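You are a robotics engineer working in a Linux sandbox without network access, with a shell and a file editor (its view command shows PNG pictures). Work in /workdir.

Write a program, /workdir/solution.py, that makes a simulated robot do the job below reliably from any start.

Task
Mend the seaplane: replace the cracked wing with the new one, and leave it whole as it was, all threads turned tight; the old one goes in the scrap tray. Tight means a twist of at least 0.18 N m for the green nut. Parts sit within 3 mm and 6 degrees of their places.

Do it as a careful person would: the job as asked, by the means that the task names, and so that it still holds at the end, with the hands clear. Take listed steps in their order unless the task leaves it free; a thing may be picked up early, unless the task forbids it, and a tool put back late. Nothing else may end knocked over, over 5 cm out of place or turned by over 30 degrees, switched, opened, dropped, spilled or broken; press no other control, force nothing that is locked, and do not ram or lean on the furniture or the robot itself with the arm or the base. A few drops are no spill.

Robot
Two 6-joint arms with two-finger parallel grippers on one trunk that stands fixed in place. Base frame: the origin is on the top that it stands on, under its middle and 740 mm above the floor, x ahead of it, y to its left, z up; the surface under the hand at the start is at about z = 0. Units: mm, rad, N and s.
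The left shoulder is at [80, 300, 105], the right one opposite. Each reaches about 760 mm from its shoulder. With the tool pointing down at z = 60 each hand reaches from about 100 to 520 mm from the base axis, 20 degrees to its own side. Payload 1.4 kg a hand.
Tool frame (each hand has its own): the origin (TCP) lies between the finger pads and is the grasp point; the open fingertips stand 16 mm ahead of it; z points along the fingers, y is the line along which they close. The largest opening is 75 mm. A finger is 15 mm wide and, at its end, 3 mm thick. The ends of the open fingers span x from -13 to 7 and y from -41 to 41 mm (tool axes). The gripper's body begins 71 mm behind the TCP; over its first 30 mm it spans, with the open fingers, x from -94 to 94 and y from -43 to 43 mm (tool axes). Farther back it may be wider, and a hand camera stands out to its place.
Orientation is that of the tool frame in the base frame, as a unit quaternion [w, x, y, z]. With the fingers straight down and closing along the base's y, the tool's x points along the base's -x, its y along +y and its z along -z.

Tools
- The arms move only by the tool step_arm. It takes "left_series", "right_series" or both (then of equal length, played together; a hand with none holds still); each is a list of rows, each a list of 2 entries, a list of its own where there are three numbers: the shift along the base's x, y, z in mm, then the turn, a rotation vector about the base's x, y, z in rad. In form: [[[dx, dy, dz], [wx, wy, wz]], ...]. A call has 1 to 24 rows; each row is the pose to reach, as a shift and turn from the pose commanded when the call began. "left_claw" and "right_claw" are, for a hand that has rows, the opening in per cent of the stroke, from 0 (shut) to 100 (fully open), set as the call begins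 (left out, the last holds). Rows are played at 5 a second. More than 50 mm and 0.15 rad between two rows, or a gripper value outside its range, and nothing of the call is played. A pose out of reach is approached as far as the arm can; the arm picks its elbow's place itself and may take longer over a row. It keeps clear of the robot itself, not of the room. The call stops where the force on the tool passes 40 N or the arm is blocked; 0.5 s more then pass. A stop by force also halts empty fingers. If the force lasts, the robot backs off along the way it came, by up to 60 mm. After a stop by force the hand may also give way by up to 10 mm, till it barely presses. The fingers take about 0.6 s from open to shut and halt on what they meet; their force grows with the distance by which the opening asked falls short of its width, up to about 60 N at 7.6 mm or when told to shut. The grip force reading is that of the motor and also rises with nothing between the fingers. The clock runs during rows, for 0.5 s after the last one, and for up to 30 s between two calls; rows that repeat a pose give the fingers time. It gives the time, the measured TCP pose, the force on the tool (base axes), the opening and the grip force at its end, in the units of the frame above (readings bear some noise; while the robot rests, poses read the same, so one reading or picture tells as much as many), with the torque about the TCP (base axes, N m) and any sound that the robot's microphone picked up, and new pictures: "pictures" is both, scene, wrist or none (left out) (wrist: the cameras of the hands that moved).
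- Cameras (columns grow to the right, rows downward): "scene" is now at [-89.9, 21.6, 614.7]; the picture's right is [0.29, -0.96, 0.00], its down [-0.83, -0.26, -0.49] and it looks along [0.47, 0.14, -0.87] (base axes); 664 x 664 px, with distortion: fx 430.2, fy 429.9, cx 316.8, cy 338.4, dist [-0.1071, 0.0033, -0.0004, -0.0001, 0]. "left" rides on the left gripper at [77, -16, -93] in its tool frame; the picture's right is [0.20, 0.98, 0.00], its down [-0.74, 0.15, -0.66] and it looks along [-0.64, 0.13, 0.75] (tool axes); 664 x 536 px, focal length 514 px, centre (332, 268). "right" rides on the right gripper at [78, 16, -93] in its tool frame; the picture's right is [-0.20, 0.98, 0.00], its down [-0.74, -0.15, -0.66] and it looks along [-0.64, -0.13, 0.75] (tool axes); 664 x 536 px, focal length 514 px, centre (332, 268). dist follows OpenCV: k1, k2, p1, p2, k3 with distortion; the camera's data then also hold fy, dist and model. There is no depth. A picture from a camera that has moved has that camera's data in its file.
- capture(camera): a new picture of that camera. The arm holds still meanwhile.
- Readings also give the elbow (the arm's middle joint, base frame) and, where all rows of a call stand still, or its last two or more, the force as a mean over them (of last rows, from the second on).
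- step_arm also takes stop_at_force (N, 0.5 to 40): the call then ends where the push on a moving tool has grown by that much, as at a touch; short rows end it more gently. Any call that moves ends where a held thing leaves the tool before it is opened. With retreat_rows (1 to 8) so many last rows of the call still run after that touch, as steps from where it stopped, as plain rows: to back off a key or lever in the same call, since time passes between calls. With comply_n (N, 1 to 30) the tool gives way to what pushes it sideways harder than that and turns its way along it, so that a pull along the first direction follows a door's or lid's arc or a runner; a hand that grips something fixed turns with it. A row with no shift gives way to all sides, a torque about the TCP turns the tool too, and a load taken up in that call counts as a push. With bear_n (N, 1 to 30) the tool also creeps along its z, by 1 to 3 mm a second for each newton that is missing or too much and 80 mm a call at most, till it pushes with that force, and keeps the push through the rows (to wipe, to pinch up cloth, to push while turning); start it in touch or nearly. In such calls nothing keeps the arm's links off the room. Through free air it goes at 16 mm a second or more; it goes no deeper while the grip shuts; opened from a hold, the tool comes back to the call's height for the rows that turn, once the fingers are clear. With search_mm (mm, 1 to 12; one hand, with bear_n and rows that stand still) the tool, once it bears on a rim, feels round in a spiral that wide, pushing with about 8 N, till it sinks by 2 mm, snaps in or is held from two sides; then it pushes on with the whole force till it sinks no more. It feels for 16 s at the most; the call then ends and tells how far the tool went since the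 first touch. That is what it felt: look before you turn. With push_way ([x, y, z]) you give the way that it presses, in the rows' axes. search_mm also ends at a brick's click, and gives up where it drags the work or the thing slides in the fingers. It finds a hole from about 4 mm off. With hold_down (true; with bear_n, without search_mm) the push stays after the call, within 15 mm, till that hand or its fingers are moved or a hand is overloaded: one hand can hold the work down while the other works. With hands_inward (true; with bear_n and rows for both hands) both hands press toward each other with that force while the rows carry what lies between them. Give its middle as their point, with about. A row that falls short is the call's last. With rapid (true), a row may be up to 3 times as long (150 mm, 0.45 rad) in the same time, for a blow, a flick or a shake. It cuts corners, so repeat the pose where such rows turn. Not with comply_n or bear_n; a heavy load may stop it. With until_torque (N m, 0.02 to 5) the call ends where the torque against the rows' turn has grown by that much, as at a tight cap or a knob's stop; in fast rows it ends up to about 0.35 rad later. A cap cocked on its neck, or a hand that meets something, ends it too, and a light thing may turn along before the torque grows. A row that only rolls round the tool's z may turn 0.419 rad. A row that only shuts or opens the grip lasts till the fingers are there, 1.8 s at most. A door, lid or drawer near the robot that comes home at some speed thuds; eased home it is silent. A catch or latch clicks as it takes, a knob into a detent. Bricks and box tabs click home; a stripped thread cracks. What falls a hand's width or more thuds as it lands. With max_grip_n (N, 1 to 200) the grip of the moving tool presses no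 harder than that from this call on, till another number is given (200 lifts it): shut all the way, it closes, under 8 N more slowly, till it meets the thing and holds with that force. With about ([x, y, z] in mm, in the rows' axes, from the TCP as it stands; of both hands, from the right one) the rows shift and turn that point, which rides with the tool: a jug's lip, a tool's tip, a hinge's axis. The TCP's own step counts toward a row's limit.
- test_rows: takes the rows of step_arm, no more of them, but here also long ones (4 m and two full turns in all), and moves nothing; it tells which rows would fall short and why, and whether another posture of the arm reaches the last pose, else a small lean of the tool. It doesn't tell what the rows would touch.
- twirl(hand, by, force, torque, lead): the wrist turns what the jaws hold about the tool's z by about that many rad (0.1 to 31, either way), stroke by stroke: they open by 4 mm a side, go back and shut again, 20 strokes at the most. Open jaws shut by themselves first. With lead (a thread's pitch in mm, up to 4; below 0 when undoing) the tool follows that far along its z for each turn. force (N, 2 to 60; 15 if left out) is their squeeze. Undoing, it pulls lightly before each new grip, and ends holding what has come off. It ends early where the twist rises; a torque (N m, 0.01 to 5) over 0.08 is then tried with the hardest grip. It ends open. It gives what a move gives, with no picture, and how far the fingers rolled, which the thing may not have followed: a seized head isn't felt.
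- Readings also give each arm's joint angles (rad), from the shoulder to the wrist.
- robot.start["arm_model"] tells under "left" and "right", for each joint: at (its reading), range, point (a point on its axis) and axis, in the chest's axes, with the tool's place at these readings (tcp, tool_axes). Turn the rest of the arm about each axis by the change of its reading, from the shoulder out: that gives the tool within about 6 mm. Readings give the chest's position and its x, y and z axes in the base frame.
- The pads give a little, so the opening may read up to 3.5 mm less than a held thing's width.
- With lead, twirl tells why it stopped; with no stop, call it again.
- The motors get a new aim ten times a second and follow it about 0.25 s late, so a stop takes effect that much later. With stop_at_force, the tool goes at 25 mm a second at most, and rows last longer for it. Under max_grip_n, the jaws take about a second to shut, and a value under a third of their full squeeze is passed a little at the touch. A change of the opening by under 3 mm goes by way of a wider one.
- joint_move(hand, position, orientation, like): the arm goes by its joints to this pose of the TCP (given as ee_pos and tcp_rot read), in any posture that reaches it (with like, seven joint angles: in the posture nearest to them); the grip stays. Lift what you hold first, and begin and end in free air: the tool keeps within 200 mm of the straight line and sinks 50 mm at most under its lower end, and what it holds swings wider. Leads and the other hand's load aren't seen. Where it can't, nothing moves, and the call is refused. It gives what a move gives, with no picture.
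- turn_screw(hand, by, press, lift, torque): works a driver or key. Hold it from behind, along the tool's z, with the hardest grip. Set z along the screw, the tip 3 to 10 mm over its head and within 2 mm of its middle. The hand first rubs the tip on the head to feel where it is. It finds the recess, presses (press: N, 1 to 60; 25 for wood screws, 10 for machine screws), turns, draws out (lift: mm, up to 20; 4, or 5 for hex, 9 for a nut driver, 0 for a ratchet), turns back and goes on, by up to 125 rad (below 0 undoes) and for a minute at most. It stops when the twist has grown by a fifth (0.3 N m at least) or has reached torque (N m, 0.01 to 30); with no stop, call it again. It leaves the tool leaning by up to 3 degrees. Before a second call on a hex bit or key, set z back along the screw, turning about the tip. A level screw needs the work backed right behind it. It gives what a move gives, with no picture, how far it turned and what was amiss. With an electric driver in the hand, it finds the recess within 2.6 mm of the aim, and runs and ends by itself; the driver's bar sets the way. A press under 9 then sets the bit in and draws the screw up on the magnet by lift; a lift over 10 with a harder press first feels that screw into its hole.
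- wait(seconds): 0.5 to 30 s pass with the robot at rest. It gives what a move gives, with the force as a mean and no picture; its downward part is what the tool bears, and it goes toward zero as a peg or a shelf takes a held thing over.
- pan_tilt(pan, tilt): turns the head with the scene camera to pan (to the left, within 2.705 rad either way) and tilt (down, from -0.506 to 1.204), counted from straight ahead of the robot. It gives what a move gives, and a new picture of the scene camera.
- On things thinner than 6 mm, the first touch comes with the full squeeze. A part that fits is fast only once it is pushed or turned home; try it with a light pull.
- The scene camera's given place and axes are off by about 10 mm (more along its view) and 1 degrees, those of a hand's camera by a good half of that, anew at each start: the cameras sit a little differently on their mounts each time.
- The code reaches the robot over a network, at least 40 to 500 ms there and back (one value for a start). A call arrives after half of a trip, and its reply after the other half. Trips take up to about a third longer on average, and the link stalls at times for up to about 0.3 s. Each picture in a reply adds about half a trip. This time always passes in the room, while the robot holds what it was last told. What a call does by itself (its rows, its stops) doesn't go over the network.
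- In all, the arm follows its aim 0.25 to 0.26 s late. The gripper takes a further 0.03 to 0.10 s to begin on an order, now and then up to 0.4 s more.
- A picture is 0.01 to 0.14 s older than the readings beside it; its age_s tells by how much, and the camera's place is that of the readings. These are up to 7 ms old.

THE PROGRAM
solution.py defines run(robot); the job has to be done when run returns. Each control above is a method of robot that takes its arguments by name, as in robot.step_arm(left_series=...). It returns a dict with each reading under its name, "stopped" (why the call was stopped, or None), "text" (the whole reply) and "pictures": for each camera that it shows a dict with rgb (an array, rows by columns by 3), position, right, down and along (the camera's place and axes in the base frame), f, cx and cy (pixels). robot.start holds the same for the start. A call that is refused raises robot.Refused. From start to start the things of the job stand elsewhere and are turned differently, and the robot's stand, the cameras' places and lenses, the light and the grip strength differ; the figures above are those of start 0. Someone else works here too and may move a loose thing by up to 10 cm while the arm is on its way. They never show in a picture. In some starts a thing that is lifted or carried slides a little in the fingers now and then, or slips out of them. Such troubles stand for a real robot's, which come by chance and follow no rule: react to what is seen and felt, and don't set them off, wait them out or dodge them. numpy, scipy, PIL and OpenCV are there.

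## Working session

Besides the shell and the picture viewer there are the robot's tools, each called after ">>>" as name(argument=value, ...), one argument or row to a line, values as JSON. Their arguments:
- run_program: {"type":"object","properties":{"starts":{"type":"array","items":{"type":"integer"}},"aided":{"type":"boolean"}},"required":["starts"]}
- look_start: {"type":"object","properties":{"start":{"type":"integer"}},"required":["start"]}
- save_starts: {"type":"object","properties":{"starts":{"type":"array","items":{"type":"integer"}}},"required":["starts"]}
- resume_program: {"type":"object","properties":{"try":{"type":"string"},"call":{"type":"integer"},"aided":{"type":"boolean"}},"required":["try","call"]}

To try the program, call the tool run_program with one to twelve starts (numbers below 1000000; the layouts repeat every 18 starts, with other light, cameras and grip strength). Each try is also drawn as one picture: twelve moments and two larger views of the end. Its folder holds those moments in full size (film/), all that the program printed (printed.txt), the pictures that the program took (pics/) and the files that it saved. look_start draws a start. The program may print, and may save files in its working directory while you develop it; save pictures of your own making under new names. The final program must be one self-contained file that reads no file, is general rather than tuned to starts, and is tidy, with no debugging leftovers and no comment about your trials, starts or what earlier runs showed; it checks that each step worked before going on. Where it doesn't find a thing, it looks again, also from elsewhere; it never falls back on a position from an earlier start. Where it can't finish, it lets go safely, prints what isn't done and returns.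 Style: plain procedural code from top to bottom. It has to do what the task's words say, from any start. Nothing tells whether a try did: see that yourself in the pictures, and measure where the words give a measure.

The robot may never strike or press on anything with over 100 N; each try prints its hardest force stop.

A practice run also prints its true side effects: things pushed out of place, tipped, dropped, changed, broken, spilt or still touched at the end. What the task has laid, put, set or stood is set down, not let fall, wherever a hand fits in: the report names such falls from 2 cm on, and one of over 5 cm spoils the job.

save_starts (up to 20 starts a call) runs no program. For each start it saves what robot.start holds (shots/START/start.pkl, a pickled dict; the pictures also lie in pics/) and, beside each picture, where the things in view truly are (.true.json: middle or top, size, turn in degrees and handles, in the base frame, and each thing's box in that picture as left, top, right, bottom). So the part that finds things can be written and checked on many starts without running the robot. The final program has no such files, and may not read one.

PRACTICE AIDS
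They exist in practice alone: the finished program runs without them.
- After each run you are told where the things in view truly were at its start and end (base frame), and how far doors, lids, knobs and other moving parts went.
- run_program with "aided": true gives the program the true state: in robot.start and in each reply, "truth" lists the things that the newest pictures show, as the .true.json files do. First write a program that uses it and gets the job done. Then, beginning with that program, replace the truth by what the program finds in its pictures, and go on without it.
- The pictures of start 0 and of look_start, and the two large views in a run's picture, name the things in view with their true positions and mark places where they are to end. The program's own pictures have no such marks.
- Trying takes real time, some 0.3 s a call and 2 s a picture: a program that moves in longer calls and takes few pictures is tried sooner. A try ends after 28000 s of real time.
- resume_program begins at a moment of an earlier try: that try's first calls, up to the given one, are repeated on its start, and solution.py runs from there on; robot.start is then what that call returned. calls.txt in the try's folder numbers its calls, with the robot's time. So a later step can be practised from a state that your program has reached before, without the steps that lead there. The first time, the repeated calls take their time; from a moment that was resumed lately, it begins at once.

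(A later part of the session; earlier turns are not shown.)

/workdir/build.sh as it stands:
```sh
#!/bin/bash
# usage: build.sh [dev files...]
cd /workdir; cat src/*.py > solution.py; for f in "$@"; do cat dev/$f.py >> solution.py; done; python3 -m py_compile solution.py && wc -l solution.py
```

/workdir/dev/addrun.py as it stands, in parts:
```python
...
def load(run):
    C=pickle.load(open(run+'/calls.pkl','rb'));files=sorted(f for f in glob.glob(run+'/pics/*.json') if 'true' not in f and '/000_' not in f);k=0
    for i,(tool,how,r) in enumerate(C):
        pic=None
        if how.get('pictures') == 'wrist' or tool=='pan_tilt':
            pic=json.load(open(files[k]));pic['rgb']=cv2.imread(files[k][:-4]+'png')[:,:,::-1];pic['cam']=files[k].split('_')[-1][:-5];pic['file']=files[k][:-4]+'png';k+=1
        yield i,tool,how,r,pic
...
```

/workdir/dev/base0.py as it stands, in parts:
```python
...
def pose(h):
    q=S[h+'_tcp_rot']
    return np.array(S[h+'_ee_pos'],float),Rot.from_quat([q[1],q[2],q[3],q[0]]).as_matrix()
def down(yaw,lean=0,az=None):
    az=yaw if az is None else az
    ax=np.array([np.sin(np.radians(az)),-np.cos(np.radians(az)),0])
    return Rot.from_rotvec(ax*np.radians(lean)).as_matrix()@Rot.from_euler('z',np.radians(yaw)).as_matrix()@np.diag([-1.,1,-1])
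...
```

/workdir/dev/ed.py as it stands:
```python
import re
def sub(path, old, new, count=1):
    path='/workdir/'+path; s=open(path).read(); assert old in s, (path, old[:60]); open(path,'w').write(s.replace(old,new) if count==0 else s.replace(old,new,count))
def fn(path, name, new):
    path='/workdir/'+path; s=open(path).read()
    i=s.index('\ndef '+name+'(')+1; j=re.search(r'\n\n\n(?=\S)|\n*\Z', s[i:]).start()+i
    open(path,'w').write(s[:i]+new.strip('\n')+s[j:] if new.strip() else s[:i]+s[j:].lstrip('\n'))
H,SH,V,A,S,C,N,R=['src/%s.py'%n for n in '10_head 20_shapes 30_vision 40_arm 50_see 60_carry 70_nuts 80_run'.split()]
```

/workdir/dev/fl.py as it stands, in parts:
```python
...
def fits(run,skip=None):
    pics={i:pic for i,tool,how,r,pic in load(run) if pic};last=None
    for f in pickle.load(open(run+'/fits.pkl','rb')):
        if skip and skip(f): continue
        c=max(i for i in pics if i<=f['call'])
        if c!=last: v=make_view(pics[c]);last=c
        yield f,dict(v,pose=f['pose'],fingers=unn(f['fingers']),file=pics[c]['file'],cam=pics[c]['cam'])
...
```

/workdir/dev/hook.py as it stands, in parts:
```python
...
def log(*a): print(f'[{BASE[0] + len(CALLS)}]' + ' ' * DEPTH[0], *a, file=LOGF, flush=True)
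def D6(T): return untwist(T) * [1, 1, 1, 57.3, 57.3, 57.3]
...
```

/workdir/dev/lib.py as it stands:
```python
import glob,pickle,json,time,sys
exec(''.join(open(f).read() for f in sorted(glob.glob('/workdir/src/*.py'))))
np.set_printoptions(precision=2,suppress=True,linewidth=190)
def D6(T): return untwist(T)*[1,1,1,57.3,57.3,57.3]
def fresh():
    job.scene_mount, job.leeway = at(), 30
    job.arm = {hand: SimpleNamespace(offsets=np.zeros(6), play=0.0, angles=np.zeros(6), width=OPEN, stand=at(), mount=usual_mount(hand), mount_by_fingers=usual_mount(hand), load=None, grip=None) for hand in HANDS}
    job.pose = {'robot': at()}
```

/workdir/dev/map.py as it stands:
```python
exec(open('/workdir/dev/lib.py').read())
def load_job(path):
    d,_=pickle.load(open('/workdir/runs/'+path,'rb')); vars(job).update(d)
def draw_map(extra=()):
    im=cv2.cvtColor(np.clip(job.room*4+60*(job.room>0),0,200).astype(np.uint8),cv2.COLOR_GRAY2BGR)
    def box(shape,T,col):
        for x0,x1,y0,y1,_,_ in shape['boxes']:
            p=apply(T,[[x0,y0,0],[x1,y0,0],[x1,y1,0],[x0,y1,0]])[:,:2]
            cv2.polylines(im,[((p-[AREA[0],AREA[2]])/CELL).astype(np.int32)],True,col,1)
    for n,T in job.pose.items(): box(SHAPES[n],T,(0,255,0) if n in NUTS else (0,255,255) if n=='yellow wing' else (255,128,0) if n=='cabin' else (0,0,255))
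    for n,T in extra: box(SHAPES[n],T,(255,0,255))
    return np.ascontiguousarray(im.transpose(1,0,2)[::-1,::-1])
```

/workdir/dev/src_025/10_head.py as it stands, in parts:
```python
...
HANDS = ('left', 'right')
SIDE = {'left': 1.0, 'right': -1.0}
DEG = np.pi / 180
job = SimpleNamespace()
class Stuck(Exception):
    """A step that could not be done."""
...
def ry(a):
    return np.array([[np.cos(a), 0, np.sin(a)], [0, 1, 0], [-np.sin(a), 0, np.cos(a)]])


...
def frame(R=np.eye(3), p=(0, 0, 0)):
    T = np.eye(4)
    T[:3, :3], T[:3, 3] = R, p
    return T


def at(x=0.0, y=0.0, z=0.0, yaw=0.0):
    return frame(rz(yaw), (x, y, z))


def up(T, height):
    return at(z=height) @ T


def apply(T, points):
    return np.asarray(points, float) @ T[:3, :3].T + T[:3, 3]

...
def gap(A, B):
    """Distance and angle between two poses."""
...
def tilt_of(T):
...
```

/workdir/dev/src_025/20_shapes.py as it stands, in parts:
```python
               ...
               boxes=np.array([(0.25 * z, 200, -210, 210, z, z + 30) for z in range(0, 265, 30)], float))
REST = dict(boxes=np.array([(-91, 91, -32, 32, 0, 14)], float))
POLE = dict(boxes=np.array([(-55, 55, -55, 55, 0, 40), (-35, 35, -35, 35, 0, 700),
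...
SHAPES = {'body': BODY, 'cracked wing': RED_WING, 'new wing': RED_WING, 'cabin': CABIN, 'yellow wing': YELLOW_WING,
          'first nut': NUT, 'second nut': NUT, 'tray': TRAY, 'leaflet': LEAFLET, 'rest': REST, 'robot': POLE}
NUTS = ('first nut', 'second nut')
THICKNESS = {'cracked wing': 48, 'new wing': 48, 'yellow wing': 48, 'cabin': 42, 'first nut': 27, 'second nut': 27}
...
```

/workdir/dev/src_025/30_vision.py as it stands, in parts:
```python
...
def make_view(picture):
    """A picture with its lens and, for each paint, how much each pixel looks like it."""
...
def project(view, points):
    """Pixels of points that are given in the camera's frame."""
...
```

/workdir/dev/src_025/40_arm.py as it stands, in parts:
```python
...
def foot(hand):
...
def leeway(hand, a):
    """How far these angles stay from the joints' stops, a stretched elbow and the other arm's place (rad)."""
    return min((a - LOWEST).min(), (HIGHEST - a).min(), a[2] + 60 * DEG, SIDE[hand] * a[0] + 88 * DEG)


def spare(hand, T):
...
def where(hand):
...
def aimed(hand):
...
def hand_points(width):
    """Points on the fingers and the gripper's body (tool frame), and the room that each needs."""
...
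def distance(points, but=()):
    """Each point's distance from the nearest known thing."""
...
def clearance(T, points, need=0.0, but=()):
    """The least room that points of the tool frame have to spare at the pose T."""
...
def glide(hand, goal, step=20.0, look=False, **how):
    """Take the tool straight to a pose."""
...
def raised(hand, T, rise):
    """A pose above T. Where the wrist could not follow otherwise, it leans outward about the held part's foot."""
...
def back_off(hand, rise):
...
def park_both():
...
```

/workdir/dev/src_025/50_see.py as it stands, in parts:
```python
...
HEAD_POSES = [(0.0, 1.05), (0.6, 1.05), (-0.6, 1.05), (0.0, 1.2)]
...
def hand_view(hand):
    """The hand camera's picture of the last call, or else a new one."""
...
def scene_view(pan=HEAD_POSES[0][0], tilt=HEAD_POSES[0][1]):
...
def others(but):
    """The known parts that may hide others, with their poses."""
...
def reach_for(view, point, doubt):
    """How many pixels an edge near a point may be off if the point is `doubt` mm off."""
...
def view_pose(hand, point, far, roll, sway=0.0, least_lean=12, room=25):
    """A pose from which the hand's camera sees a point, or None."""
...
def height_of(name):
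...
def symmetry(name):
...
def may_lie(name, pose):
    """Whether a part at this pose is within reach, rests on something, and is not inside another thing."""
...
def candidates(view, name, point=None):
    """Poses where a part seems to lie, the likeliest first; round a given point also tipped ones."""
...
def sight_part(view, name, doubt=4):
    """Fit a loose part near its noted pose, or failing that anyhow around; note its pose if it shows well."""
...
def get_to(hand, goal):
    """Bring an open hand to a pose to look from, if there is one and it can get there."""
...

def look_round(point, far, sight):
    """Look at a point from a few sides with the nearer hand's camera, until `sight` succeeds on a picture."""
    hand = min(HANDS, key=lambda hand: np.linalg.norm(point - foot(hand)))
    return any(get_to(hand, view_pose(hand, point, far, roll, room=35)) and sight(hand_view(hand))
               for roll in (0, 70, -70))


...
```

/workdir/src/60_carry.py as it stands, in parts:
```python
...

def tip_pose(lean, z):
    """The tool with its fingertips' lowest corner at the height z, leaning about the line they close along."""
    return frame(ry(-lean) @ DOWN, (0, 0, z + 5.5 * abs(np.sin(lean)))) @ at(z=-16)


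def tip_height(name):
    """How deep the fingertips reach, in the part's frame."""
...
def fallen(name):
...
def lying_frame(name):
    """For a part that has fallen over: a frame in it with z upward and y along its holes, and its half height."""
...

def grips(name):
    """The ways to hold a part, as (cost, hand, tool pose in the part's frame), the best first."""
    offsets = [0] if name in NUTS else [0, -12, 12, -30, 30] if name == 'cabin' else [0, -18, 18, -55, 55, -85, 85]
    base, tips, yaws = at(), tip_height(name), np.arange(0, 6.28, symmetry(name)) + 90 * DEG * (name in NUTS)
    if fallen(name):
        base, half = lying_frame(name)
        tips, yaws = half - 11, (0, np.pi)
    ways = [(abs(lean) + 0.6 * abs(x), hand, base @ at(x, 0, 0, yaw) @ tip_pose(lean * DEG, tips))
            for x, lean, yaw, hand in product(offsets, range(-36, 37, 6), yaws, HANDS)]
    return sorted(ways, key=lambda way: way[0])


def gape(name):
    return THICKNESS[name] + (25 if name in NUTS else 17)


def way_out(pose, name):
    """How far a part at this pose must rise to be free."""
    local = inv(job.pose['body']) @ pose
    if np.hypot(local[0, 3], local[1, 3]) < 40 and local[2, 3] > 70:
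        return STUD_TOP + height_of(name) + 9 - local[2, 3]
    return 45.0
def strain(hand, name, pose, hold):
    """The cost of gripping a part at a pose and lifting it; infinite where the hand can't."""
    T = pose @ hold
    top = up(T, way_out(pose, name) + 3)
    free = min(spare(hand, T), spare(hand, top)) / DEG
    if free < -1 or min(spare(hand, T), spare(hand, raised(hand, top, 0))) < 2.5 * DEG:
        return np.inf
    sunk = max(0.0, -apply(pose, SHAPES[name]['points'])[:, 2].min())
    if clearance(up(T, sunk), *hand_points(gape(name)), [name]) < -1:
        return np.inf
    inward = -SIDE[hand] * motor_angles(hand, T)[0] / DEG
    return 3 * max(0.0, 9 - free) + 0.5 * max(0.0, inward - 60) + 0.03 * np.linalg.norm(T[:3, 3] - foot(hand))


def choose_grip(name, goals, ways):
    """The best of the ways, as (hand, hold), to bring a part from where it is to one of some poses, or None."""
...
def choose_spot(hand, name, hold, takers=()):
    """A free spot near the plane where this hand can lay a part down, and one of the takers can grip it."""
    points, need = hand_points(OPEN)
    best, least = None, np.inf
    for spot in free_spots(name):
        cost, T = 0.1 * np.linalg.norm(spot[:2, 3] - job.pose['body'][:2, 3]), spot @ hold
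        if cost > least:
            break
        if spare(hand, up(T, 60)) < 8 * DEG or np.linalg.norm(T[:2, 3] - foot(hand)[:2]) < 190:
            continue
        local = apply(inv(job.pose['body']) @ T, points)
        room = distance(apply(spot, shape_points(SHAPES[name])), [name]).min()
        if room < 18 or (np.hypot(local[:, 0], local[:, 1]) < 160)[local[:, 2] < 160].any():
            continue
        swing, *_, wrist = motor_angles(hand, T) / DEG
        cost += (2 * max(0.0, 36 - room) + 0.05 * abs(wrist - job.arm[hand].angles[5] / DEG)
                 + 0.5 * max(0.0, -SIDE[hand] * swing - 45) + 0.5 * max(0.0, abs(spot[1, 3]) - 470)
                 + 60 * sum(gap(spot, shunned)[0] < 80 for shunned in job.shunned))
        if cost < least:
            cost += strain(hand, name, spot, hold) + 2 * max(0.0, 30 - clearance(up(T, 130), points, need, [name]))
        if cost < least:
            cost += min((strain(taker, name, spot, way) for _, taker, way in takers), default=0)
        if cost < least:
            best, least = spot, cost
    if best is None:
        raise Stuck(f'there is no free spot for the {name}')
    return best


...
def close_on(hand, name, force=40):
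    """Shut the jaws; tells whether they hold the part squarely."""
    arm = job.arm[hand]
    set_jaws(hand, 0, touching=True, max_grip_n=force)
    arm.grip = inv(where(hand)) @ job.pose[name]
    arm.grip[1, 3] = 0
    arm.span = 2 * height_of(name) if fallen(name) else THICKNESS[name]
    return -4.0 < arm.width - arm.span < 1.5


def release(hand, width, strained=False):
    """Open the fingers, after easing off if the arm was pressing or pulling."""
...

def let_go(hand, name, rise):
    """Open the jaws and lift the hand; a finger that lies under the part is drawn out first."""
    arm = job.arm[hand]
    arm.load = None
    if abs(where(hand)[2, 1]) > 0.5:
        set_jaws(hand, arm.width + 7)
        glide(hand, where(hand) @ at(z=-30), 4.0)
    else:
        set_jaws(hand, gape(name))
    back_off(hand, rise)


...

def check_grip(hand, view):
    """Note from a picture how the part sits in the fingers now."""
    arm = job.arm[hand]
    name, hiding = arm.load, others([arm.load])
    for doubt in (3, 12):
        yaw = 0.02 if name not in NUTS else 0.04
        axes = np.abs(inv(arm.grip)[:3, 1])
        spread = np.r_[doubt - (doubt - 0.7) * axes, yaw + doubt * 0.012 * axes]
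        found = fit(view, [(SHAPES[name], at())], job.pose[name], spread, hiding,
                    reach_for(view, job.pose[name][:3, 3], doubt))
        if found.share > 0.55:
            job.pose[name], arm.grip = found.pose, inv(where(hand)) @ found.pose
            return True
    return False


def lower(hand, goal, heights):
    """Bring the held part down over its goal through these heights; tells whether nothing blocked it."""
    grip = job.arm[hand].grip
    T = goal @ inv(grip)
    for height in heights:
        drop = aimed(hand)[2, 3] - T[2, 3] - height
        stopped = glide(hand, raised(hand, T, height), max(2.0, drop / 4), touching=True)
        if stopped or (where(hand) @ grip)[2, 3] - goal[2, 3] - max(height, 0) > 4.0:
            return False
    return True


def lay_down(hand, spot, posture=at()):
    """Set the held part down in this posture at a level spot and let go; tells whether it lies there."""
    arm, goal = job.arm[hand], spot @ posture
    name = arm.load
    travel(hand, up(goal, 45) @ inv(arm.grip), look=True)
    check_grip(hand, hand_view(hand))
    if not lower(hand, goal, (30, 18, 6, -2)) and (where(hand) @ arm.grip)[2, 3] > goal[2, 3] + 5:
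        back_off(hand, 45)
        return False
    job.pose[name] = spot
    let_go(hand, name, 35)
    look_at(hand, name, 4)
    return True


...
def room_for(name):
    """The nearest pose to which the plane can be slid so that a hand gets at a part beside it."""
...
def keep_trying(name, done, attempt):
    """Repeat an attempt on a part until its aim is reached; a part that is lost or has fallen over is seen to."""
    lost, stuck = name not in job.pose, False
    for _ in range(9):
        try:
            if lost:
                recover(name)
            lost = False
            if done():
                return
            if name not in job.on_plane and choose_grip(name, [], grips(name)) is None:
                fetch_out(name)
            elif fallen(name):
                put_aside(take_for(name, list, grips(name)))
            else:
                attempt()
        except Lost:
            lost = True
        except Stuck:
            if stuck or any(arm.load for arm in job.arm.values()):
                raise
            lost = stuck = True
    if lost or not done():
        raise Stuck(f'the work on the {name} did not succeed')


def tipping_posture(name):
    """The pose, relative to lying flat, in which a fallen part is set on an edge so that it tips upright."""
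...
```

View /tmp/m.png

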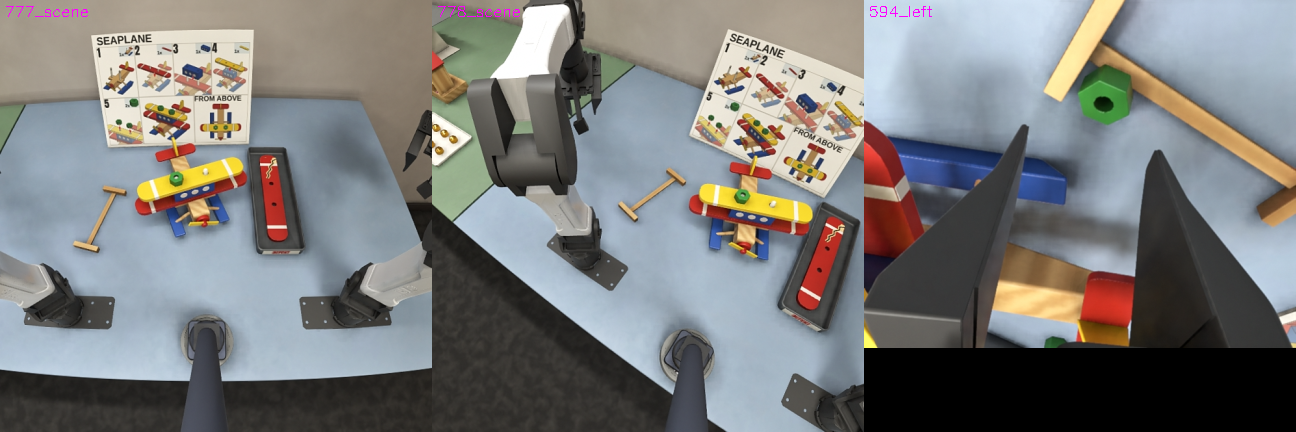

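```bash
cd /workdir && grep -h -B1 "check_grip = True" runs/025_start*/log.txt runs/026_start*/log.txt | grep "fit#" | sed -E 's/.* ([0-9]+)=([0-9.]+) .*/\2/' | sort | uniq -c | awk '{printf "%s:%s ", $2,$1} END {print ""}'; python3 - <<'EOF'
import json
for t in json.load(open('/workdir/shots/9/pics/000_scene.true.json'))['things']:
    if 'rest' in t['name']: print(t)
EOF
cat dev/fl.py | head -14 | cut -c1-220; python3 - <<'EOF'
exec(open('/workdir/dev/map.py').read())
from PIL import Image
load_job('026_start81/jobX.pkl')
fs=pickle.load(open('/workdir/runs/026_start81/fits.pkl','rb')); f=fs[-1]
p=sorted(glob.glob('/workdir/runs/026_start81/pics/*left.png'))[-1]
d=json.load(open(p[:-4]+'.json')); d['rgb']=np.array(Image.open(p).convert('RGB')); v=make_view(d); v['pose']=f['pose']
im=d['rgb'][:,:,::-1].copy()
for x0,x1,y0,y1,z0,z1 in [(-91,-79,-32,32,0,14),(79,91,-32,32,0,14),(-80,80,-6,6,0,5)]:
    for z in (z0,z1):
        q=project(v,apply(inv(v['pose'])@job.pose['rest'],[[x0,y0,z],[x1,y0,z],[x1,y1,z],[x0,y1,z]])); cv2.polylines(im,[q.astype(np.int32)],True,(255,0,255) if z else (0,0,0),1)
cv2.imwrite('/tmp/m.png',im[:330,280:])
EOF
```

```text
0.56:1 0.57:3 0.58:1 0.59:1 0.60:2 0.61:2 0.63:1 0.64:1 0.65:1 0.66:3 0.68:2 0.69:3 0.70:3 0.71:1 0.72:2 0.73:3 0.74:5 0.75:8 0.76:6 0.77:5 0.78:11 0.79:7 0.80:4 0.81:10 0.82:21 0.83:14 0.84:30 0.85:16 0.86:9 0.87:6 0.88:3 0.89:6 0.91:1 0.92:3 0.94:2 0.95:7 0.97:6 1.00:1 
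{'name': 'wing rest', 'centre': [325.0, 165.0, 7.0], 'size': [64.0, 182.0, 14.0], 'yaw': -82.0, 'tilt': 0, 'foot_top_z': [0.0, 14.0], 'box': [231, 227, 268, 312]}
exec(open('/workdir/dev/addrun.py').read().split("if __name__")[0])
ALL={**SHAPES,**FINGERS}
def unn(l): return [(ALL[k],X) for k,X in l]
def fits(run,skip=None):
    pics={i:pic for i,tool,how,r,pic in load(run) if pic};last=None
    for f in pickle.load(open(run+'/fits.pkl','rb')):
        if skip and skip(f): continue
        c=max(i for i in pics if i<=f['call'])
        if c!=last: v=make_view(pics[c]);last=c
        yield f,dict(v,pose=f['pose'],fingers=unn(f['fingers']),file=pics[c]['file'],cam=pics[c]['cam'])
def paint_map(view,things,step=4):
    h,w=view['rgb'].shape[:2];u,v=np.meshgrid(np.arange(0,w,step),np.arange(0,h,step))
    rays=unit(np.c_[(np.c_[u.ravel(),v.ravel()]-view['centre'])/view['focal'],np.ones(u.size)])
    cam=inv(view['pose']);return cast([(s,cam@X) for s,X in things]+view['fingers'],rays)[1].reshape(u.shape)
```

View /tmp/m.png

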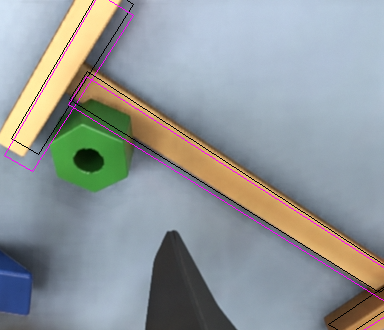

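```bash
cd /workdir && cat > /tmp/e.py <<'EOF'
exec(open('/workdir/dev/ed.py').read())
sub(SH, "REST = dict(boxes=np.array([(-91, 91, -32, 32, 0, 14)], float))",
 "REST = dict(boxes=np.array([(-91, -79, -32, 32, 0, 14), (79, 91, -32, 32, 0, 14), (-79, 79, -6, 6, 0, 4)], float))")
sub(A, "SIDE[hand] * a[0] + 88 * DEG)", "SIDE[hand] * a[0] + 115 * DEG)")
fn(C, 'grips', '''
def grips(name):
    """The ways to hold a part, as (cost, hand, tool pose in the part's frame), the best first.

    On a part that slopes, the fingers are set uphill, so that the lower one stays off the table.
    """
    def hold(x, yaw, lean):
        middle = base @ at(x, 0, 0, yaw)
        slope = np.clip(4 * (job.pose[name] @ middle)[2, 1], -1, 1)
        return middle @ at(0, slope * (gape(name) - span(name) - 7) / 2, 2.5 * abs(slope)) @ tip_pose(lean * DEG, tips)

    offsets = [0] if name in NUTS else [0, -12, 12, -30, 30] if name == 'cabin' else [0, -18, 18, -55, 55, -85, 85]
    base, tips, yaws = at(), tip_height(name), np.arange(0, 6.28, symmetry(name)) + 90 * DEG * (name in NUTS)
    if fallen(name):
        base, half = lying_frame(name)
        tips, yaws = half - 11, (0, np.pi)
        offsets = offsets[:1 if half > 30 else None]
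    ways = [(abs(lean) + 0.6 * abs(x), hand, hold(x, yaw, lean))
            for x, lean, yaw, hand in product(offsets, range(-36, 37, 6), yaws, HANDS)]
    return sorted(ways, key=lambda way: way[0])
''')
fn(C, 'gape', '''
def span(name):
    """A part's width between the fingers."""
    return 2 * height_of(name) if name in job.pose and fallen(name) else THICKNESS[name]


def gape(name):
    return span(name) + (25 if name in NUTS else 17)
''')
sub(C, "    arm.span = 2 * height_of(name) if fallen(name) else THICKNESS[name]\n", "    arm.span = span(name)\n")
sub(C, """    sunk = max(0.0, -apply(pose, SHAPES[name]['points'])[:, 2].min())
    if clearance(up(T, sunk), *hand_points(gape(name)), [name]) < -1:
""", """    doubt = max(0.0, -apply(pose, SHAPES[name]['points'])[:, 2].min()) + 2 * (tilt_of(pose) > 8 * DEG)
    if clearance(up(T, doubt), *hand_points(gape(name)), [name]) < -1:
""")
sub(C, "            cost += strain(hand, name, spot, hold) + 2 * max(0.0, 30 - clearance(up(T, 130), points, need, [name]))\n",
       "            cost += strain(hand, name, up(spot, NEARLY_DOWN), hold)\n            cost += 2 * max(0.0, 30 - clearance(up(T, 130), points, need, [name]))\n")
sub(C, "def tip_pose(lean, z):", "NEARLY_DOWN = 13.0  # a part that has slid in the fingers, or the fingertips, may touch down so much early\n\n\ndef tip_pose(lean, z):")
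fn(C, 'let_go', '''
def let_go(hand, name, rise):
    """Open the jaws and lift the hand; a finger that lies under the part is drawn out first."""
    under = abs(where(hand)[2, 1]) > 0.5
    release(hand, job.arm[hand].width + 7 if under else gape(name), gap(where(hand), aimed(hand))[0] > 4.5)
    if under:
        glide(hand, where(hand) @ at(z=-30), 4.0)
    back_off(hand, rise)
''')
fn(C, 'check_grip', '''
def check_grip(hand, view):
    """Note from a picture how the part sits in the fingers now; it may have slid between their pads."""
    arm = job.arm[hand]
    name, hiding, across = arm.load, others([arm.load]), np.abs(inv(arm.grip)[:3, 1])
    best, worth = None, -1
    for doubt, x, z, tilt in [(3, 0, 0, 0), *product([6], (0, -8, 8), (0, -8, 8), (0, -0.13, 0.13))]:
        guess = where(hand) @ frame(ry(tilt), (x, 0, z)) @ arm.grip
        spread = np.r_[doubt - (doubt - 0.7) * across, (0.04 if name in NUTS else 0.02) + doubt * 0.012 * across]
        found = fit(view, [(SHAPES[name], at())], guess, spread, hiding, reach_for(view, guess[:3, 3], 3))
        if found.count * found.share > worth:
            best, worth = found, 1.1 * found.count * found.share
        if best.share > 0.7:
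            break
    if best.share > 0.55:
        job.pose[name], arm.grip = best.pose, inv(where(hand)) @ best.pose
    return best.share > 0.55
''')
fn(C, 'lower', '''
def lower(hand, goal, heights):
    """Bring the held part down over its goal through these heights, until it is blocked; tells whether it is down."""
    grip = job.arm[hand].grip
    T = goal @ inv(grip)
    for height in heights:
        drop = aimed(hand)[2, 3] - T[2, 3] - height
        stopped = glide(hand, raised(hand, T, height), max(2.0, drop / 4), touching=True)
        above = (where(hand) @ grip)[2, 3] - goal[2, 3]
        if stopped or above > max(height, 0) + 4:
            break
    return above < NEARLY_DOWN
''')
sub(C, "    if not lower(hand, goal, (30, 18, 6, -2)) and (where(hand) @ arm.grip)[2, 3] > goal[2, 3] + 5:\n", "    if not lower(hand, goal, (30, 18, 6, -2)):\n")
sub(C, "    for _ in range(9):\n        try:\n            if lost:", "    for _ in range(12):\n        try:\n            if lost:")
fn(S, 'look_round', '''
def nearer_hand(point):
    return min(HANDS, key=lambda hand: np.linalg.norm(point - foot(hand)))


def look_round(point, far, sight):
    """Look at a point from a few sides with the nearer hand's camera, until `sight` succeeds on a picture."""
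    hand = nearer_hand(point)
    return any(get_to(hand, view_pose(hand, point, far, roll, room=35)) and sight(hand_view(hand))
               for roll in (0, 70, -70))
''')
fn(S, 'locate', '''
def search_views():
    """Pictures to search in: from the head, then from the hands of the places that the plane and the tray hide."""
    for head in HEAD_POSES + [(1.3, 1.2), (-1.3, 1.2)]:
        park_both()
        yield scene_view(*head)
    places = apply(job.pose['body'], [(0, 190, 0), (-120, 90, 0), (120, 90, 0), (-120, -30, 0), (120, -30, 0)])
    for roll, point in product((0, 80), [*places, job.pose['tray'][:3, 3]]):
        hand = nearer_hand(point)
        if get_to(hand, view_pose(hand, point, 190, roll * SIDE[hand], room=35)):
            yield hand_view(hand)


def locate(name, hints=()):
    """Search for a loose part, and take a close look at what seems to be it."""
    tried = []
    for view in search_views():
        for pose in [hint for hint in hints if may_lie(name, hint)] + candidates(view, name)[:4]:
            if sum(gap(pose, other)[0] < 40 for other in tried) < 1 + bool(view['fingers']):
                tried.append(pose)
                job.pose[name] = pose
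                far = 190 if 'wing' in name else 110
                if look_round(pose[:3, 3], max(far - pose[2, 3] / 2, 70), lambda view: sight_part(view, name, 25)):
                    return
                del job.pose[name]
    raise Stuck(f'the {name} was not found')
''')
EOF
python3 /tmp/e.py && cat > /tmp/t.py <<'EOF'
exec(open('/workdir/dev/fl.py').read())
def load_job(path):
    d,_=pickle.load(open('/workdir/runs/'+path,'rb')); vars(job).update(d)
load_job('026_start82/jobX.pkl')
for f,v in fits('/workdir/runs/026_start82',lambda f:f['n']!=173):
    arm=job.arm['left']; W=v['pose']@inv(arm.mount); where=lambda h:W; arm.load='cabin'; arm.grip=inv(W)@f['guess']; g0=arm.grip
    t=time.time(); _f=fit; sh=[]
    def fit(*a,**k):
        r=_f(*a,**k); sh.append((r.count,round(r.share,2))); return r
    print(check_grip('left',v), D6(inv(g0)@arm.grip), sh, time.time()-t); fit=_f
load_job('026_start78/jobX.pkl'); print(choose_grip('yellow wing',[],grips('yellow wing')) is not None)
load_job('026_start80/jobX.pkl'); a=job.arm['left']; po=tipping_posture('second nut'); print(choose_spot('left','second nut',po@inv(a.grip))[:3,3])
load_job('026_start76/jobX.pkl'); a=job.arm['right']; print(choose_spot('right','cracked wing',inv(a.grip))[:3,3])
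EOF
python3 /tmp/t.py
```

```text
True [-1.05 -0.06 -5.73  0.2   5.63 -0.04] [(44, 0.45), (57, 0.59), (59, 0.61), (41, 0.44), (57, 0.59), (57, 0.59), (40, 0.43), (43, 0.45), (59, 0.61), (38, 0.4), (49, 0.5), (51, 0.5), (41, 0.44), (51, 0.5), (51, 0.5), (38, 0.35), (44, 0.46), (59, 0.61), (40, 0.43), (58, 0.6), (59, 0.61), (39, 0.41), (56, 0.58), (57, 0.59), (39, 0.41), (42, 0.44), (57, 0.59), (40, 0.43)] 0.7050440311431885
False
[410. 140.   8.]
[ 450. -100.    5.]
```

```bash
cd /workdir && cat > /tmp/t.py <<'EOF'
exec(open('/workdir/dev/map.py').read())
load_job('026_start78/jobX.pkl'); n='yellow wing'; P=job.pose[n]; print(D6(inv(job.pose['body'])@P), P[2])
rows=[]
for c,h,hold in grips(n):
    T=P@hold; pts,need=hand_points(gape(n)); q=apply(T,pts)
    sp=min(spare(h,T),spare(h,up(T,48)))/DEG
    if sp>2.5:
        d={m:round(float((distance(q,[k for k in job.pose if k!=m])-need).min()),1) for m in job.pose if m!=n}
        rows.append((min(min(d.values()),(q[:,2]-need).min()),h,round((hold@at(z=16))[0,3]),round((q[:,2]-need).min(),1),{k:v for k,v in d.items() if v<3}))
for r in sorted(rows,key=lambda r:-r[0])[:5]: print(r)
t=time.time()
try: print(D6(inv(job.pose['body'])@room_for(n)))
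except Stuck as e: print(e)
print(time.time()-t)
EOF
python3 /tmp/t.py
```

```text
[-99.25  97.86  11.15  19.77   7.56  42.63] [ 0.    0.35  0.94 11.15]
(-7.8, 'right', 18, np.float64(0.2), {'body': -7.0, 'new wing': -7.8})
(-7.8, 'left', 18, np.float64(-0.1), {'body': -6.9, 'new wing': -7.8})
(-7.8, 'right', 18, np.float64(-0.1), {'body': -6.9, 'new wing': -7.8})
(-9.3, 'right', 0, np.float64(0.2), {'new wing': -9.3, 'cabin': 0.1})
(-9.3, 'left', 0, np.float64(-0.1), {'body': -1.8, 'new wing': -9.3, 'cabin': 0.1})
[ 27.74  11.43   0.     0.     0.   -20.  ]
5.808645009994507
```

```bash
cd /workdir && sed -i 's/P_DROP = {.*}/P_DROP = {1: .15, 2: .15, 3: .35, 4: .5, 5: .35, 7: .35, 8: .6, 9: .35, 10: .25, 11: .25}/' dev/drop.py && ./build.sh hook drop && cat > dev/ends.py <<'EOF'
import sys,re
for run in sys.argv[1:]:
    L=open(f'/workdir/runs/{run}/log.txt').read().split('\n'); out=[]
    for l in L:
        l=re.sub(r' +',' ',l); m=re.match(r'\[(\d+)\] (DROP \w+|fetch_out [a-z]+|recover [a-z]+|play_rows RAISED Lost|.*Stuck\(.*\)|!! step_arm stopped.{0,60})',l)
        if m and 'held thing' not in l:
            t=m.group(2).replace('play_rows RAISED Lost','SLIP').replace('recover ','r:'); t=re.sub(r'.*Stuck','Stuck',t)
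            if not out or not out[-1].endswith(t): out.append(m.group(1)+':'+t)
    print(run,' '.join(out)[:420])
EOF
```

```text
2197 solution.py
```

>>> run_program(
  starts=[83,85,86,87,88,89,90,91],
  aided=true,
)

```text
start 83: the program ran to its end; ended at 1223 s after 595 calls; force stops 0; side effects: none; picture: runs/027_start83/film.png
truly, at the start (base frame, mm): seaplane body middle [197.0, 64.0, 70.0], turned -93.0 degrees; new wing middle [376.0, 278.0, 19.0], turned -7.0 degrees; cabin block middle [164.0, 66.0, 100.0], turned -93.0 degrees; yellow wing middle [164.0, 66.0, 123.0], turned -93.0 degrees; green nut middle [166.0, 99.0, 136.0], turned -93.0 degrees; green nut middle [162.0, 33.0, 136.0], turned -93.0 degrees; cracked wing middle [164.0, 66.0, 77.0], turned -93.0 degrees; scrap top [355.0, -170.0, 4.0], turned -90.0 degrees; wing rest middle [376.0, 278.0, 7.0], turned -97.0 degrees; scrap tray middle [355.0, -170.0, 14.0], turned -90.0 degrees; seaplane leaflet middle [637.0, 100.0, 133.0], turned -92.0 degrees
truly, at the end (base frame, mm): seaplane body middle [192.0, 60.0, 70.0], turned -79.0 degrees; new wing middle [159.0, 54.0, 77.0], turned -80.0 degrees; cabin block middle [159.0, 53.0, 100.0], turned 101.0 degrees; yellow wing middle [264.0, 141.0, 60.0], turned 45.0 degrees; green nut middle [371.0, 170.0, 8.0], turned -61.0 degrees; green nut middle [410.0, 30.0, 8.0], turned -91.0 degrees; cracked wing middle [356.0, -171.0, 9.0], turned -179.0 degrees; scrap top [355.0, -172.0, 4.0], turned -89.0 degrees; wing rest middle [376.0, 278.0, 7.0], turned -97.0 degrees; scrap tray middle [355.0, -172.0, 14.0], turned -89.0 degrees
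EXC <run_path>.Stuck: the yellow wing could not be gripped

start 85: the program ran to its end; ended at 1606 s after 830 calls; force stops 0; side effects: none; picture: runs/027_start85/film.png
truly, at the start (base frame, mm): seaplane body middle [334.0, 79.0, 70.0], turned -95.0 degrees; new wing middle [271.0, 227.0, 19.0], turned 5.0 degrees; cabin block middle [301.0, 82.0, 100.0], turned -95.0 degrees; yellow wing middle [301.0, 82.0, 123.0], turned -95.0 degrees; green nut middle [304.0, 115.0, 136.0], turned -95.0 degrees; green nut middle [298.0, 50.0, 136.0], turned -95.0 degrees; cracked wing middle [301.0, 82.0, 77.0], turned -95.0 degrees; scrap top [355.0, -170.0, 4.0], turned -90.0 degrees; scrap tray middle [355.0, -170.0, 14.0], turned -90.0 degrees; wing rest middle [271.0, 227.0, 7.0], turned -85.0 degrees; seaplane leaflet middle [614.0, 165.0, 133.0], turned -98.0 degrees
truly, at the end (base frame, mm): seaplane body middle [328.0, 75.0, 70.0], turned -103.0 degrees; new wing middle [296.0, 82.0, 77.0], turned -103.0 degrees; cabin block middle [296.0, 82.0, 100.0], turned -104.0 degrees; yellow wing middle [296.0, 82.0, 123.0], turned -102.0 degrees; green nut middle [303.0, 114.0, 136.0], turned -4.0 degrees; green nut middle [289.0, 50.0, 136.0], turned -54.0 degrees; cracked wing middle [361.0, -170.0, 9.0], turned -179.0 degrees; scrap top [355.0, -170.0, 4.0], turned -90.0 degrees; wing rest middle [272.0, 227.0, 7.0], turned -85.0 degrees; scrap tray middle [355.0, -170.0, 14.0], turned -90.0 degrees

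start 86: the program ran to its end; ended at 1113 s after 516 calls; force stops 0; side effects: none; picture: runs/027_start86/film.png
truly, at the start (base frame, mm): seaplane body middle [295.0, 88.0, 70.0], turned -55.0 degrees; new wing middle [300.0, 299.0, 19.0], turned -9.0 degrees; cabin block middle [267.0, 69.0, 100.0], turned -55.0 degrees; yellow wing middle [267.0, 69.0, 123.0], turned -55.0 degrees; green nut middle [248.0, 96.0, 136.0], turned -55.0 degrees; green nut middle [286.0, 42.0, 136.0], turned -55.0 degrees; cracked wing middle [267.0, 69.0, 77.0], turned -55.0 degrees; scrap top [355.0, -170.0, 4.0], turned -90.0 degrees; wing rest middle [300.0, 299.0, 7.0], turned -99.0 degrees; scrap tray middle [355.0, -170.0, 14.0], turned -90.0 degrees; seaplane leaflet middle [651.0, 123.0, 133.0], turned -89.0 degrees
truly, at the end (base frame, mm): seaplane body middle [293.0, 81.0, 70.0], turned -45.0 degrees; new wing middle [269.0, 57.0, 77.0], turned -45.0 degrees; cabin block middle [270.0, 57.0, 100.0], turned -45.0 degrees; yellow wing middle [327.0, -92.0, 5.0], turned -177.0 degrees; green nut middle [284.0, 383.0, 8.0], turned -29.0 degrees; green nut middle [486.0, 244.0, 8.0], turned -30.0 degrees; cracked wing middle [373.0, -168.0, 9.0], turned 2.0 degrees; scrap top [368.0, -169.0, 4.0], turned -87.0 degrees; wing rest middle [300.0, 299.0, 7.0], turned -99.0 degrees; scrap tray middle [368.0, -169.0, 14.0], turned -87.0 degrees
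EXC <run_path>.Stuck: the yellow wing is out of reach

start 87: the program ran to its end; ended at 1915 s after 895 calls; force stops 0; side effects: none; picture: runs/027_start87/film.png
truly, at the start (base frame, mm): seaplane body middle [384.0, -106.0, 70.0], turned -101.0 degrees; new wing middle [221.0, 155.0, 19.0], turned 0.0 degrees; cabin block middle [352.0, -100.0, 100.0], turned -101.0 degrees; yellow wing middle [352.0, -100.0, 123.0], turned -101.0 degrees; green nut middle [358.0, -67.0, 136.0], turned -101.0 degrees; green nut middle [346.0, -132.0, 136.0], turned -101.0 degrees; cracked wing middle [352.0, -100.0, 77.0], turned -101.0 degrees; scrap top [355.0, -270.0, 4.0], turned -90.0 degrees; scrap tray middle [355.0, -270.0, 14.0], turned -90.0 degrees; wing rest middle [221.0, 155.0, 7.0], turned -90.0 degrees; seaplane leaflet middle [646.0, -41.0, 133.0], turned -94.0 degrees
truly, at the end (base frame, mm): seaplane body middle [374.0, -112.0, 70.0], turned -109.0 degrees; new wing middle [342.0, -101.0, 77.0], turned 71.0 degrees; cabin block middle [342.0, -101.0, 100.0], turned -109.0 degrees; yellow wing middle [342.0, -101.0, 123.0], turned -108.0 degrees; green nut middle [353.0, -70.0, 136.0], turned 18.0 degrees; green nut middle [332.0, -133.0, 136.0], turned 11.0 degrees; cracked wing middle [362.0, -271.0, 9.0], turned 179.0 degrees; scrap top [355.0, -270.0, 4.0], turned -90.0 degrees; scrap tray middle [355.0, -270.0, 14.0], turned -90.0 degrees; wing rest middle [221.0, 154.0, 7.0], turned -90.0 degrees

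start 88: the program ran to its end; ended at 868 s after 381 calls; force stops 0; side effects: none; picture: runs/027_start88/film.png
truly, at the start (base frame, mm): seaplane body middle [339.0, 93.0, 70.0], turned -129.0 degrees; new wing middle [285.0, 331.0, 19.0], turned -20.0 degrees; cabin block middle [313.0, 114.0, 100.0], turned -129.0 degrees; yellow wing middle [313.0, 114.0, 123.0], turned -129.0 degrees; green nut middle [333.0, 140.0, 136.0], turned -129.0 degrees; green nut middle [292.0, 88.0, 136.0], turned -129.0 degrees; cracked wing middle [313.0, 114.0, 77.0], turned -129.0 degrees; scrap top [305.0, -120.0, 4.0], turned -90.0 degrees; wing rest middle [285.0, 331.0, 7.0], turned -110.0 degrees; scrap tray middle [305.0, -120.0, 14.0], turned -90.0 degrees; seaplane leaflet middle [602.0, 63.0, 133.0], turned -89.0 degrees
truly, at the end (base frame, mm): seaplane body middle [336.0, 87.0, 70.0], turned -123.0 degrees; new wing middle [309.0, 105.0, 77.0], turned 57.0 degrees; cabin block middle [491.0, -85.0, 27.0], turned -89.0 degrees; yellow wing middle [493.0, 422.0, 5.0], turned -60.0 degrees; green nut middle [332.0, 402.0, 8.0], turned -89.0 degrees; green nut middle [433.0, 364.0, 8.0], turned -119.0 degrees; cracked wing middle [311.0, -119.0, 9.0], turned 180.0 degrees; scrap top [304.0, -122.0, 4.0], turned -91.0 degrees; wing rest middle [285.0, 331.0, 7.0], turned -110.0 degrees; scrap tray middle [304.0, -122.0, 14.0], turned -91.0 degrees
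EXC <run_path>.Stuck: the cabin is out of reach

start 89: the program ran to its end; ended at 1743 s after 765 calls; force stops 0; side effects: none; picture: runs/027_start89/film.png
truly, at the start (base frame, mm): seaplane body middle [242.0, 20.0, 70.0], turned -126.0 degrees; new wing middle [325.0, 260.0, 19.0], turned 18.0 degrees; cabin block middle [215.0, 39.0, 100.0], turned -126.0 degrees; yellow wing middle [215.0, 39.0, 123.0], turned -126.0 degrees; green nut middle [235.0, 66.0, 136.0], turned -126.0 degrees; green nut middle [196.0, 13.0, 136.0], turned -126.0 degrees; cracked wing middle [215.0, 39.0, 77.0], turned -126.0 degrees; scrap top [355.0, -220.0, 4.0], turned -90.0 degrees; wing rest middle [325.0, 260.0, 7.0], turned -72.0 degrees; scrap tray middle [355.0, -220.0, 14.0], turned -90.0 degrees; seaplane leaflet middle [646.0, -28.0, 133.0], turned -92.0 degrees
truly, at the end (base frame, mm): seaplane body middle [234.0, 22.0, 70.0], turned -121.0 degrees; new wing middle [206.0, 38.0, 77.0], turned -121.0 degrees; cabin block middle [206.0, 39.0, 100.0], turned -121.0 degrees; yellow wing middle [206.0, 39.0, 123.0], turned -121.0 degrees; green nut middle [307.0, 137.0, 8.0], turned 176.0 degrees; green nut middle [223.0, 67.0, 136.0], turned 111.0 degrees; cracked wing middle [355.0, -219.0, 9.0], turned -180.0 degrees; scrap top [355.0, -220.0, 4.0], turned -90.0 degrees; wing rest middle [325.0, 260.0, 7.0], turned -72.0 degrees; scrap tray middle [355.0, -220.0, 14.0], turned -90.0 degrees
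EXC <run_path>.Stuck: the work on the second nut did not succeed

start 90: the program ran to its end; ended at 1497 s after 747 calls; force stops 0; side effects: none; picture: runs/027_start90/film.png
truly, at the start (base frame, mm): seaplane body middle [259.0, 82.0, 70.0], turned -70.0 degrees; new wing middle [385.0, 329.0, 19.0], turned 33.0 degrees; cabin block middle [228.0, 71.0, 100.0], turned -70.0 degrees; yellow wing middle [228.0, 71.0, 123.0], turned -70.0 degrees; green nut middle [217.0, 102.0, 136.0], turned -70.0 degrees; green nut middle [239.0, 40.0, 136.0], turned -70.0 degrees; cracked wing middle [228.0, 71.0, 77.0], turned -70.0 degrees; scrap top [355.0, -120.0, 4.0], turned -90.0 degrees; wing rest middle [385.0, 329.0, 7.0], turned -57.0 degrees; scrap tray middle [355.0, -120.0, 14.0], turned -90.0 degrees; seaplane leaflet middle [645.0, 175.0, 133.0], turned -87.0 degrees
truly, at the end (base frame, mm): seaplane body middle [261.0, 81.0, 70.0], turned -75.0 degrees; new wing middle [230.0, 73.0, 77.0], turned -76.0 degrees; cabin block middle [229.0, 73.0, 100.0], turned 104.0 degrees; yellow wing middle [229.0, 73.0, 123.0], turned -74.0 degrees; green nut middle [221.0, 105.0, 136.0], turned -25.0 degrees; green nut middle [238.0, 41.0, 136.0], turned -148.0 degrees; cracked wing middle [359.0, -119.0, 9.0], turned 179.0 degrees; scrap top [355.0, -120.0, 4.0], turned -90.0 degrees; wing rest middle [385.0, 330.0, 7.0], turned -57.0 degrees; scrap tray middle [355.0, -120.0, 14.0], turned -90.0 degrees

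start 91: the program ran to its end; ended at 1879 s after 788 calls; force stops 0; side effects: none; picture: runs/027_start91/film.png
truly, at the start (base frame, mm): seaplane body middle [213.0, -7.0, 70.0], turned -91.0 degrees; new wing middle [233.0, 191.0, 19.0], turned 5.0 degrees; cabin block middle [180.0, -6.0, 100.0], turned -91.0 degrees; yellow wing middle [180.0, -6.0, 123.0], turned -91.0 degrees; green nut middle [181.0, 27.0, 136.0], turned -91.0 degrees; green nut middle [179.0, -39.0, 136.0], turned -91.0 degrees; cracked wing middle [180.0, -6.0, 77.0], turned -91.0 degrees; scrap top [355.0, -220.0, 4.0], turned -90.0 degrees; scrap tray middle [355.0, -220.0, 14.0], turned -90.0 degrees; wing rest middle [233.0, 191.0, 7.0], turned -85.0 degrees; seaplane leaflet middle [663.0, -27.0, 133.0], turned -90.0 degrees
truly, at the end (base frame, mm): seaplane body middle [214.0, -10.0, 70.0], turned -96.0 degrees; new wing middle [181.0, -7.0, 77.0], turned -97.0 degrees; cabin block middle [180.0, -7.0, 100.0], turned -96.0 degrees; yellow wing middle [181.0, -7.0, 123.0], turned -95.0 degrees; green nut middle [184.0, 26.0, 136.0], turned 3.0 degrees; green nut middle [177.0, -40.0, 136.0], turned -22.0 degrees; cracked wing middle [366.0, -226.0, 9.0], turned -180.0 degrees; scrap top [356.0, -228.0, 4.0], turned -89.0 degrees; scrap tray middle [356.0, -228.0, 14.0], turned -89.0 degrees; wing rest middle [233.0, 191.0, 7.0], turned -85.0 degrees
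```

```bash
cd /workdir && python3 dev/ends.py 027_start{83,85,86,87,88,89,90,91}; python3 - <<'EOF'
import cv2,glob,numpy as np
ims=[]
for s in (83,86,88,89):
    im=cv2.imread(f'/workdir/runs/027_start{s}/film.png')[600:,120:520]; ims.append(cv2.resize(im[70:300,60:340],None,fx=1.25,fy=1.25))
cv2.imwrite('/tmp/m.png',np.hstack(ims))
EOF
```

```text
027_start83 281:DROP cabin 283:r:cabin 336:Stuck('the cabin could not be gripped') 336:r:cabin 376:DROP cracked 378:r:cracked 410:DROP new 412:r:new 449:DROP cabin 451:r:cabin 490:DROP yellow 492:r:yellow 540:Stuck('the yellow wing could not be gripped') 540:r:yellow 590:Stuck('the yellow wing could not be gripped')
027_start85 283:DROP yellow 285:r:yellow 341:DROP new 343:r:new 431:DROP first 433:r:first 450:fetch_out first 459:Stuck('the first nut is out of reach') 459:r:first 465:fetch_out first
027_start86 276:DROP yellow 278:r:yellow 317:DROP cabin 319:r:cabin 375:DROP new 377:r:new 442:DROP yellow 444:r:yellow 496:Stuck('the yellow wing could not be gripped') 496:r:yellow 512:Stuck('the yellow wing is out of reach')
027_start87 297:DROP cabin 299:r:cabin 346:Stuck('the cabin could not be gripped') 346:r:cabin 388:Stuck('the cabin is out of reach') 456:r:cabin
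027_start88 355:DROP cabin 357:r:cabin 371:fetch_out cabin 371:Stuck('the cabin is out of reach') 371:r:cabin 377:fetch_out cabin 377:Stuck('the cabin is out of reach')
027_start89 133:DROP first 135:r:first 141:fetch_out first 317:DROP cabin 319:r:cabin 338:DROP cracked 340:r:cracked 354:SLIP 354:r:cracked 386:DROP new 388:r:new 430:DROP cabin 432:r:cabin 540:DROP first 542:r:first 660:r:second 669:fetch_out second 683:r:second
027_start90 236:DROP second 238:r:second 325:DROP cabin 327:r:cabin 365:DROP cracked 367:r:cracked
027_start91 272:DROP cabin 274:r:cabin 310:DROP new 312:r:new 374:DROP cabin 376:r:cabin
```

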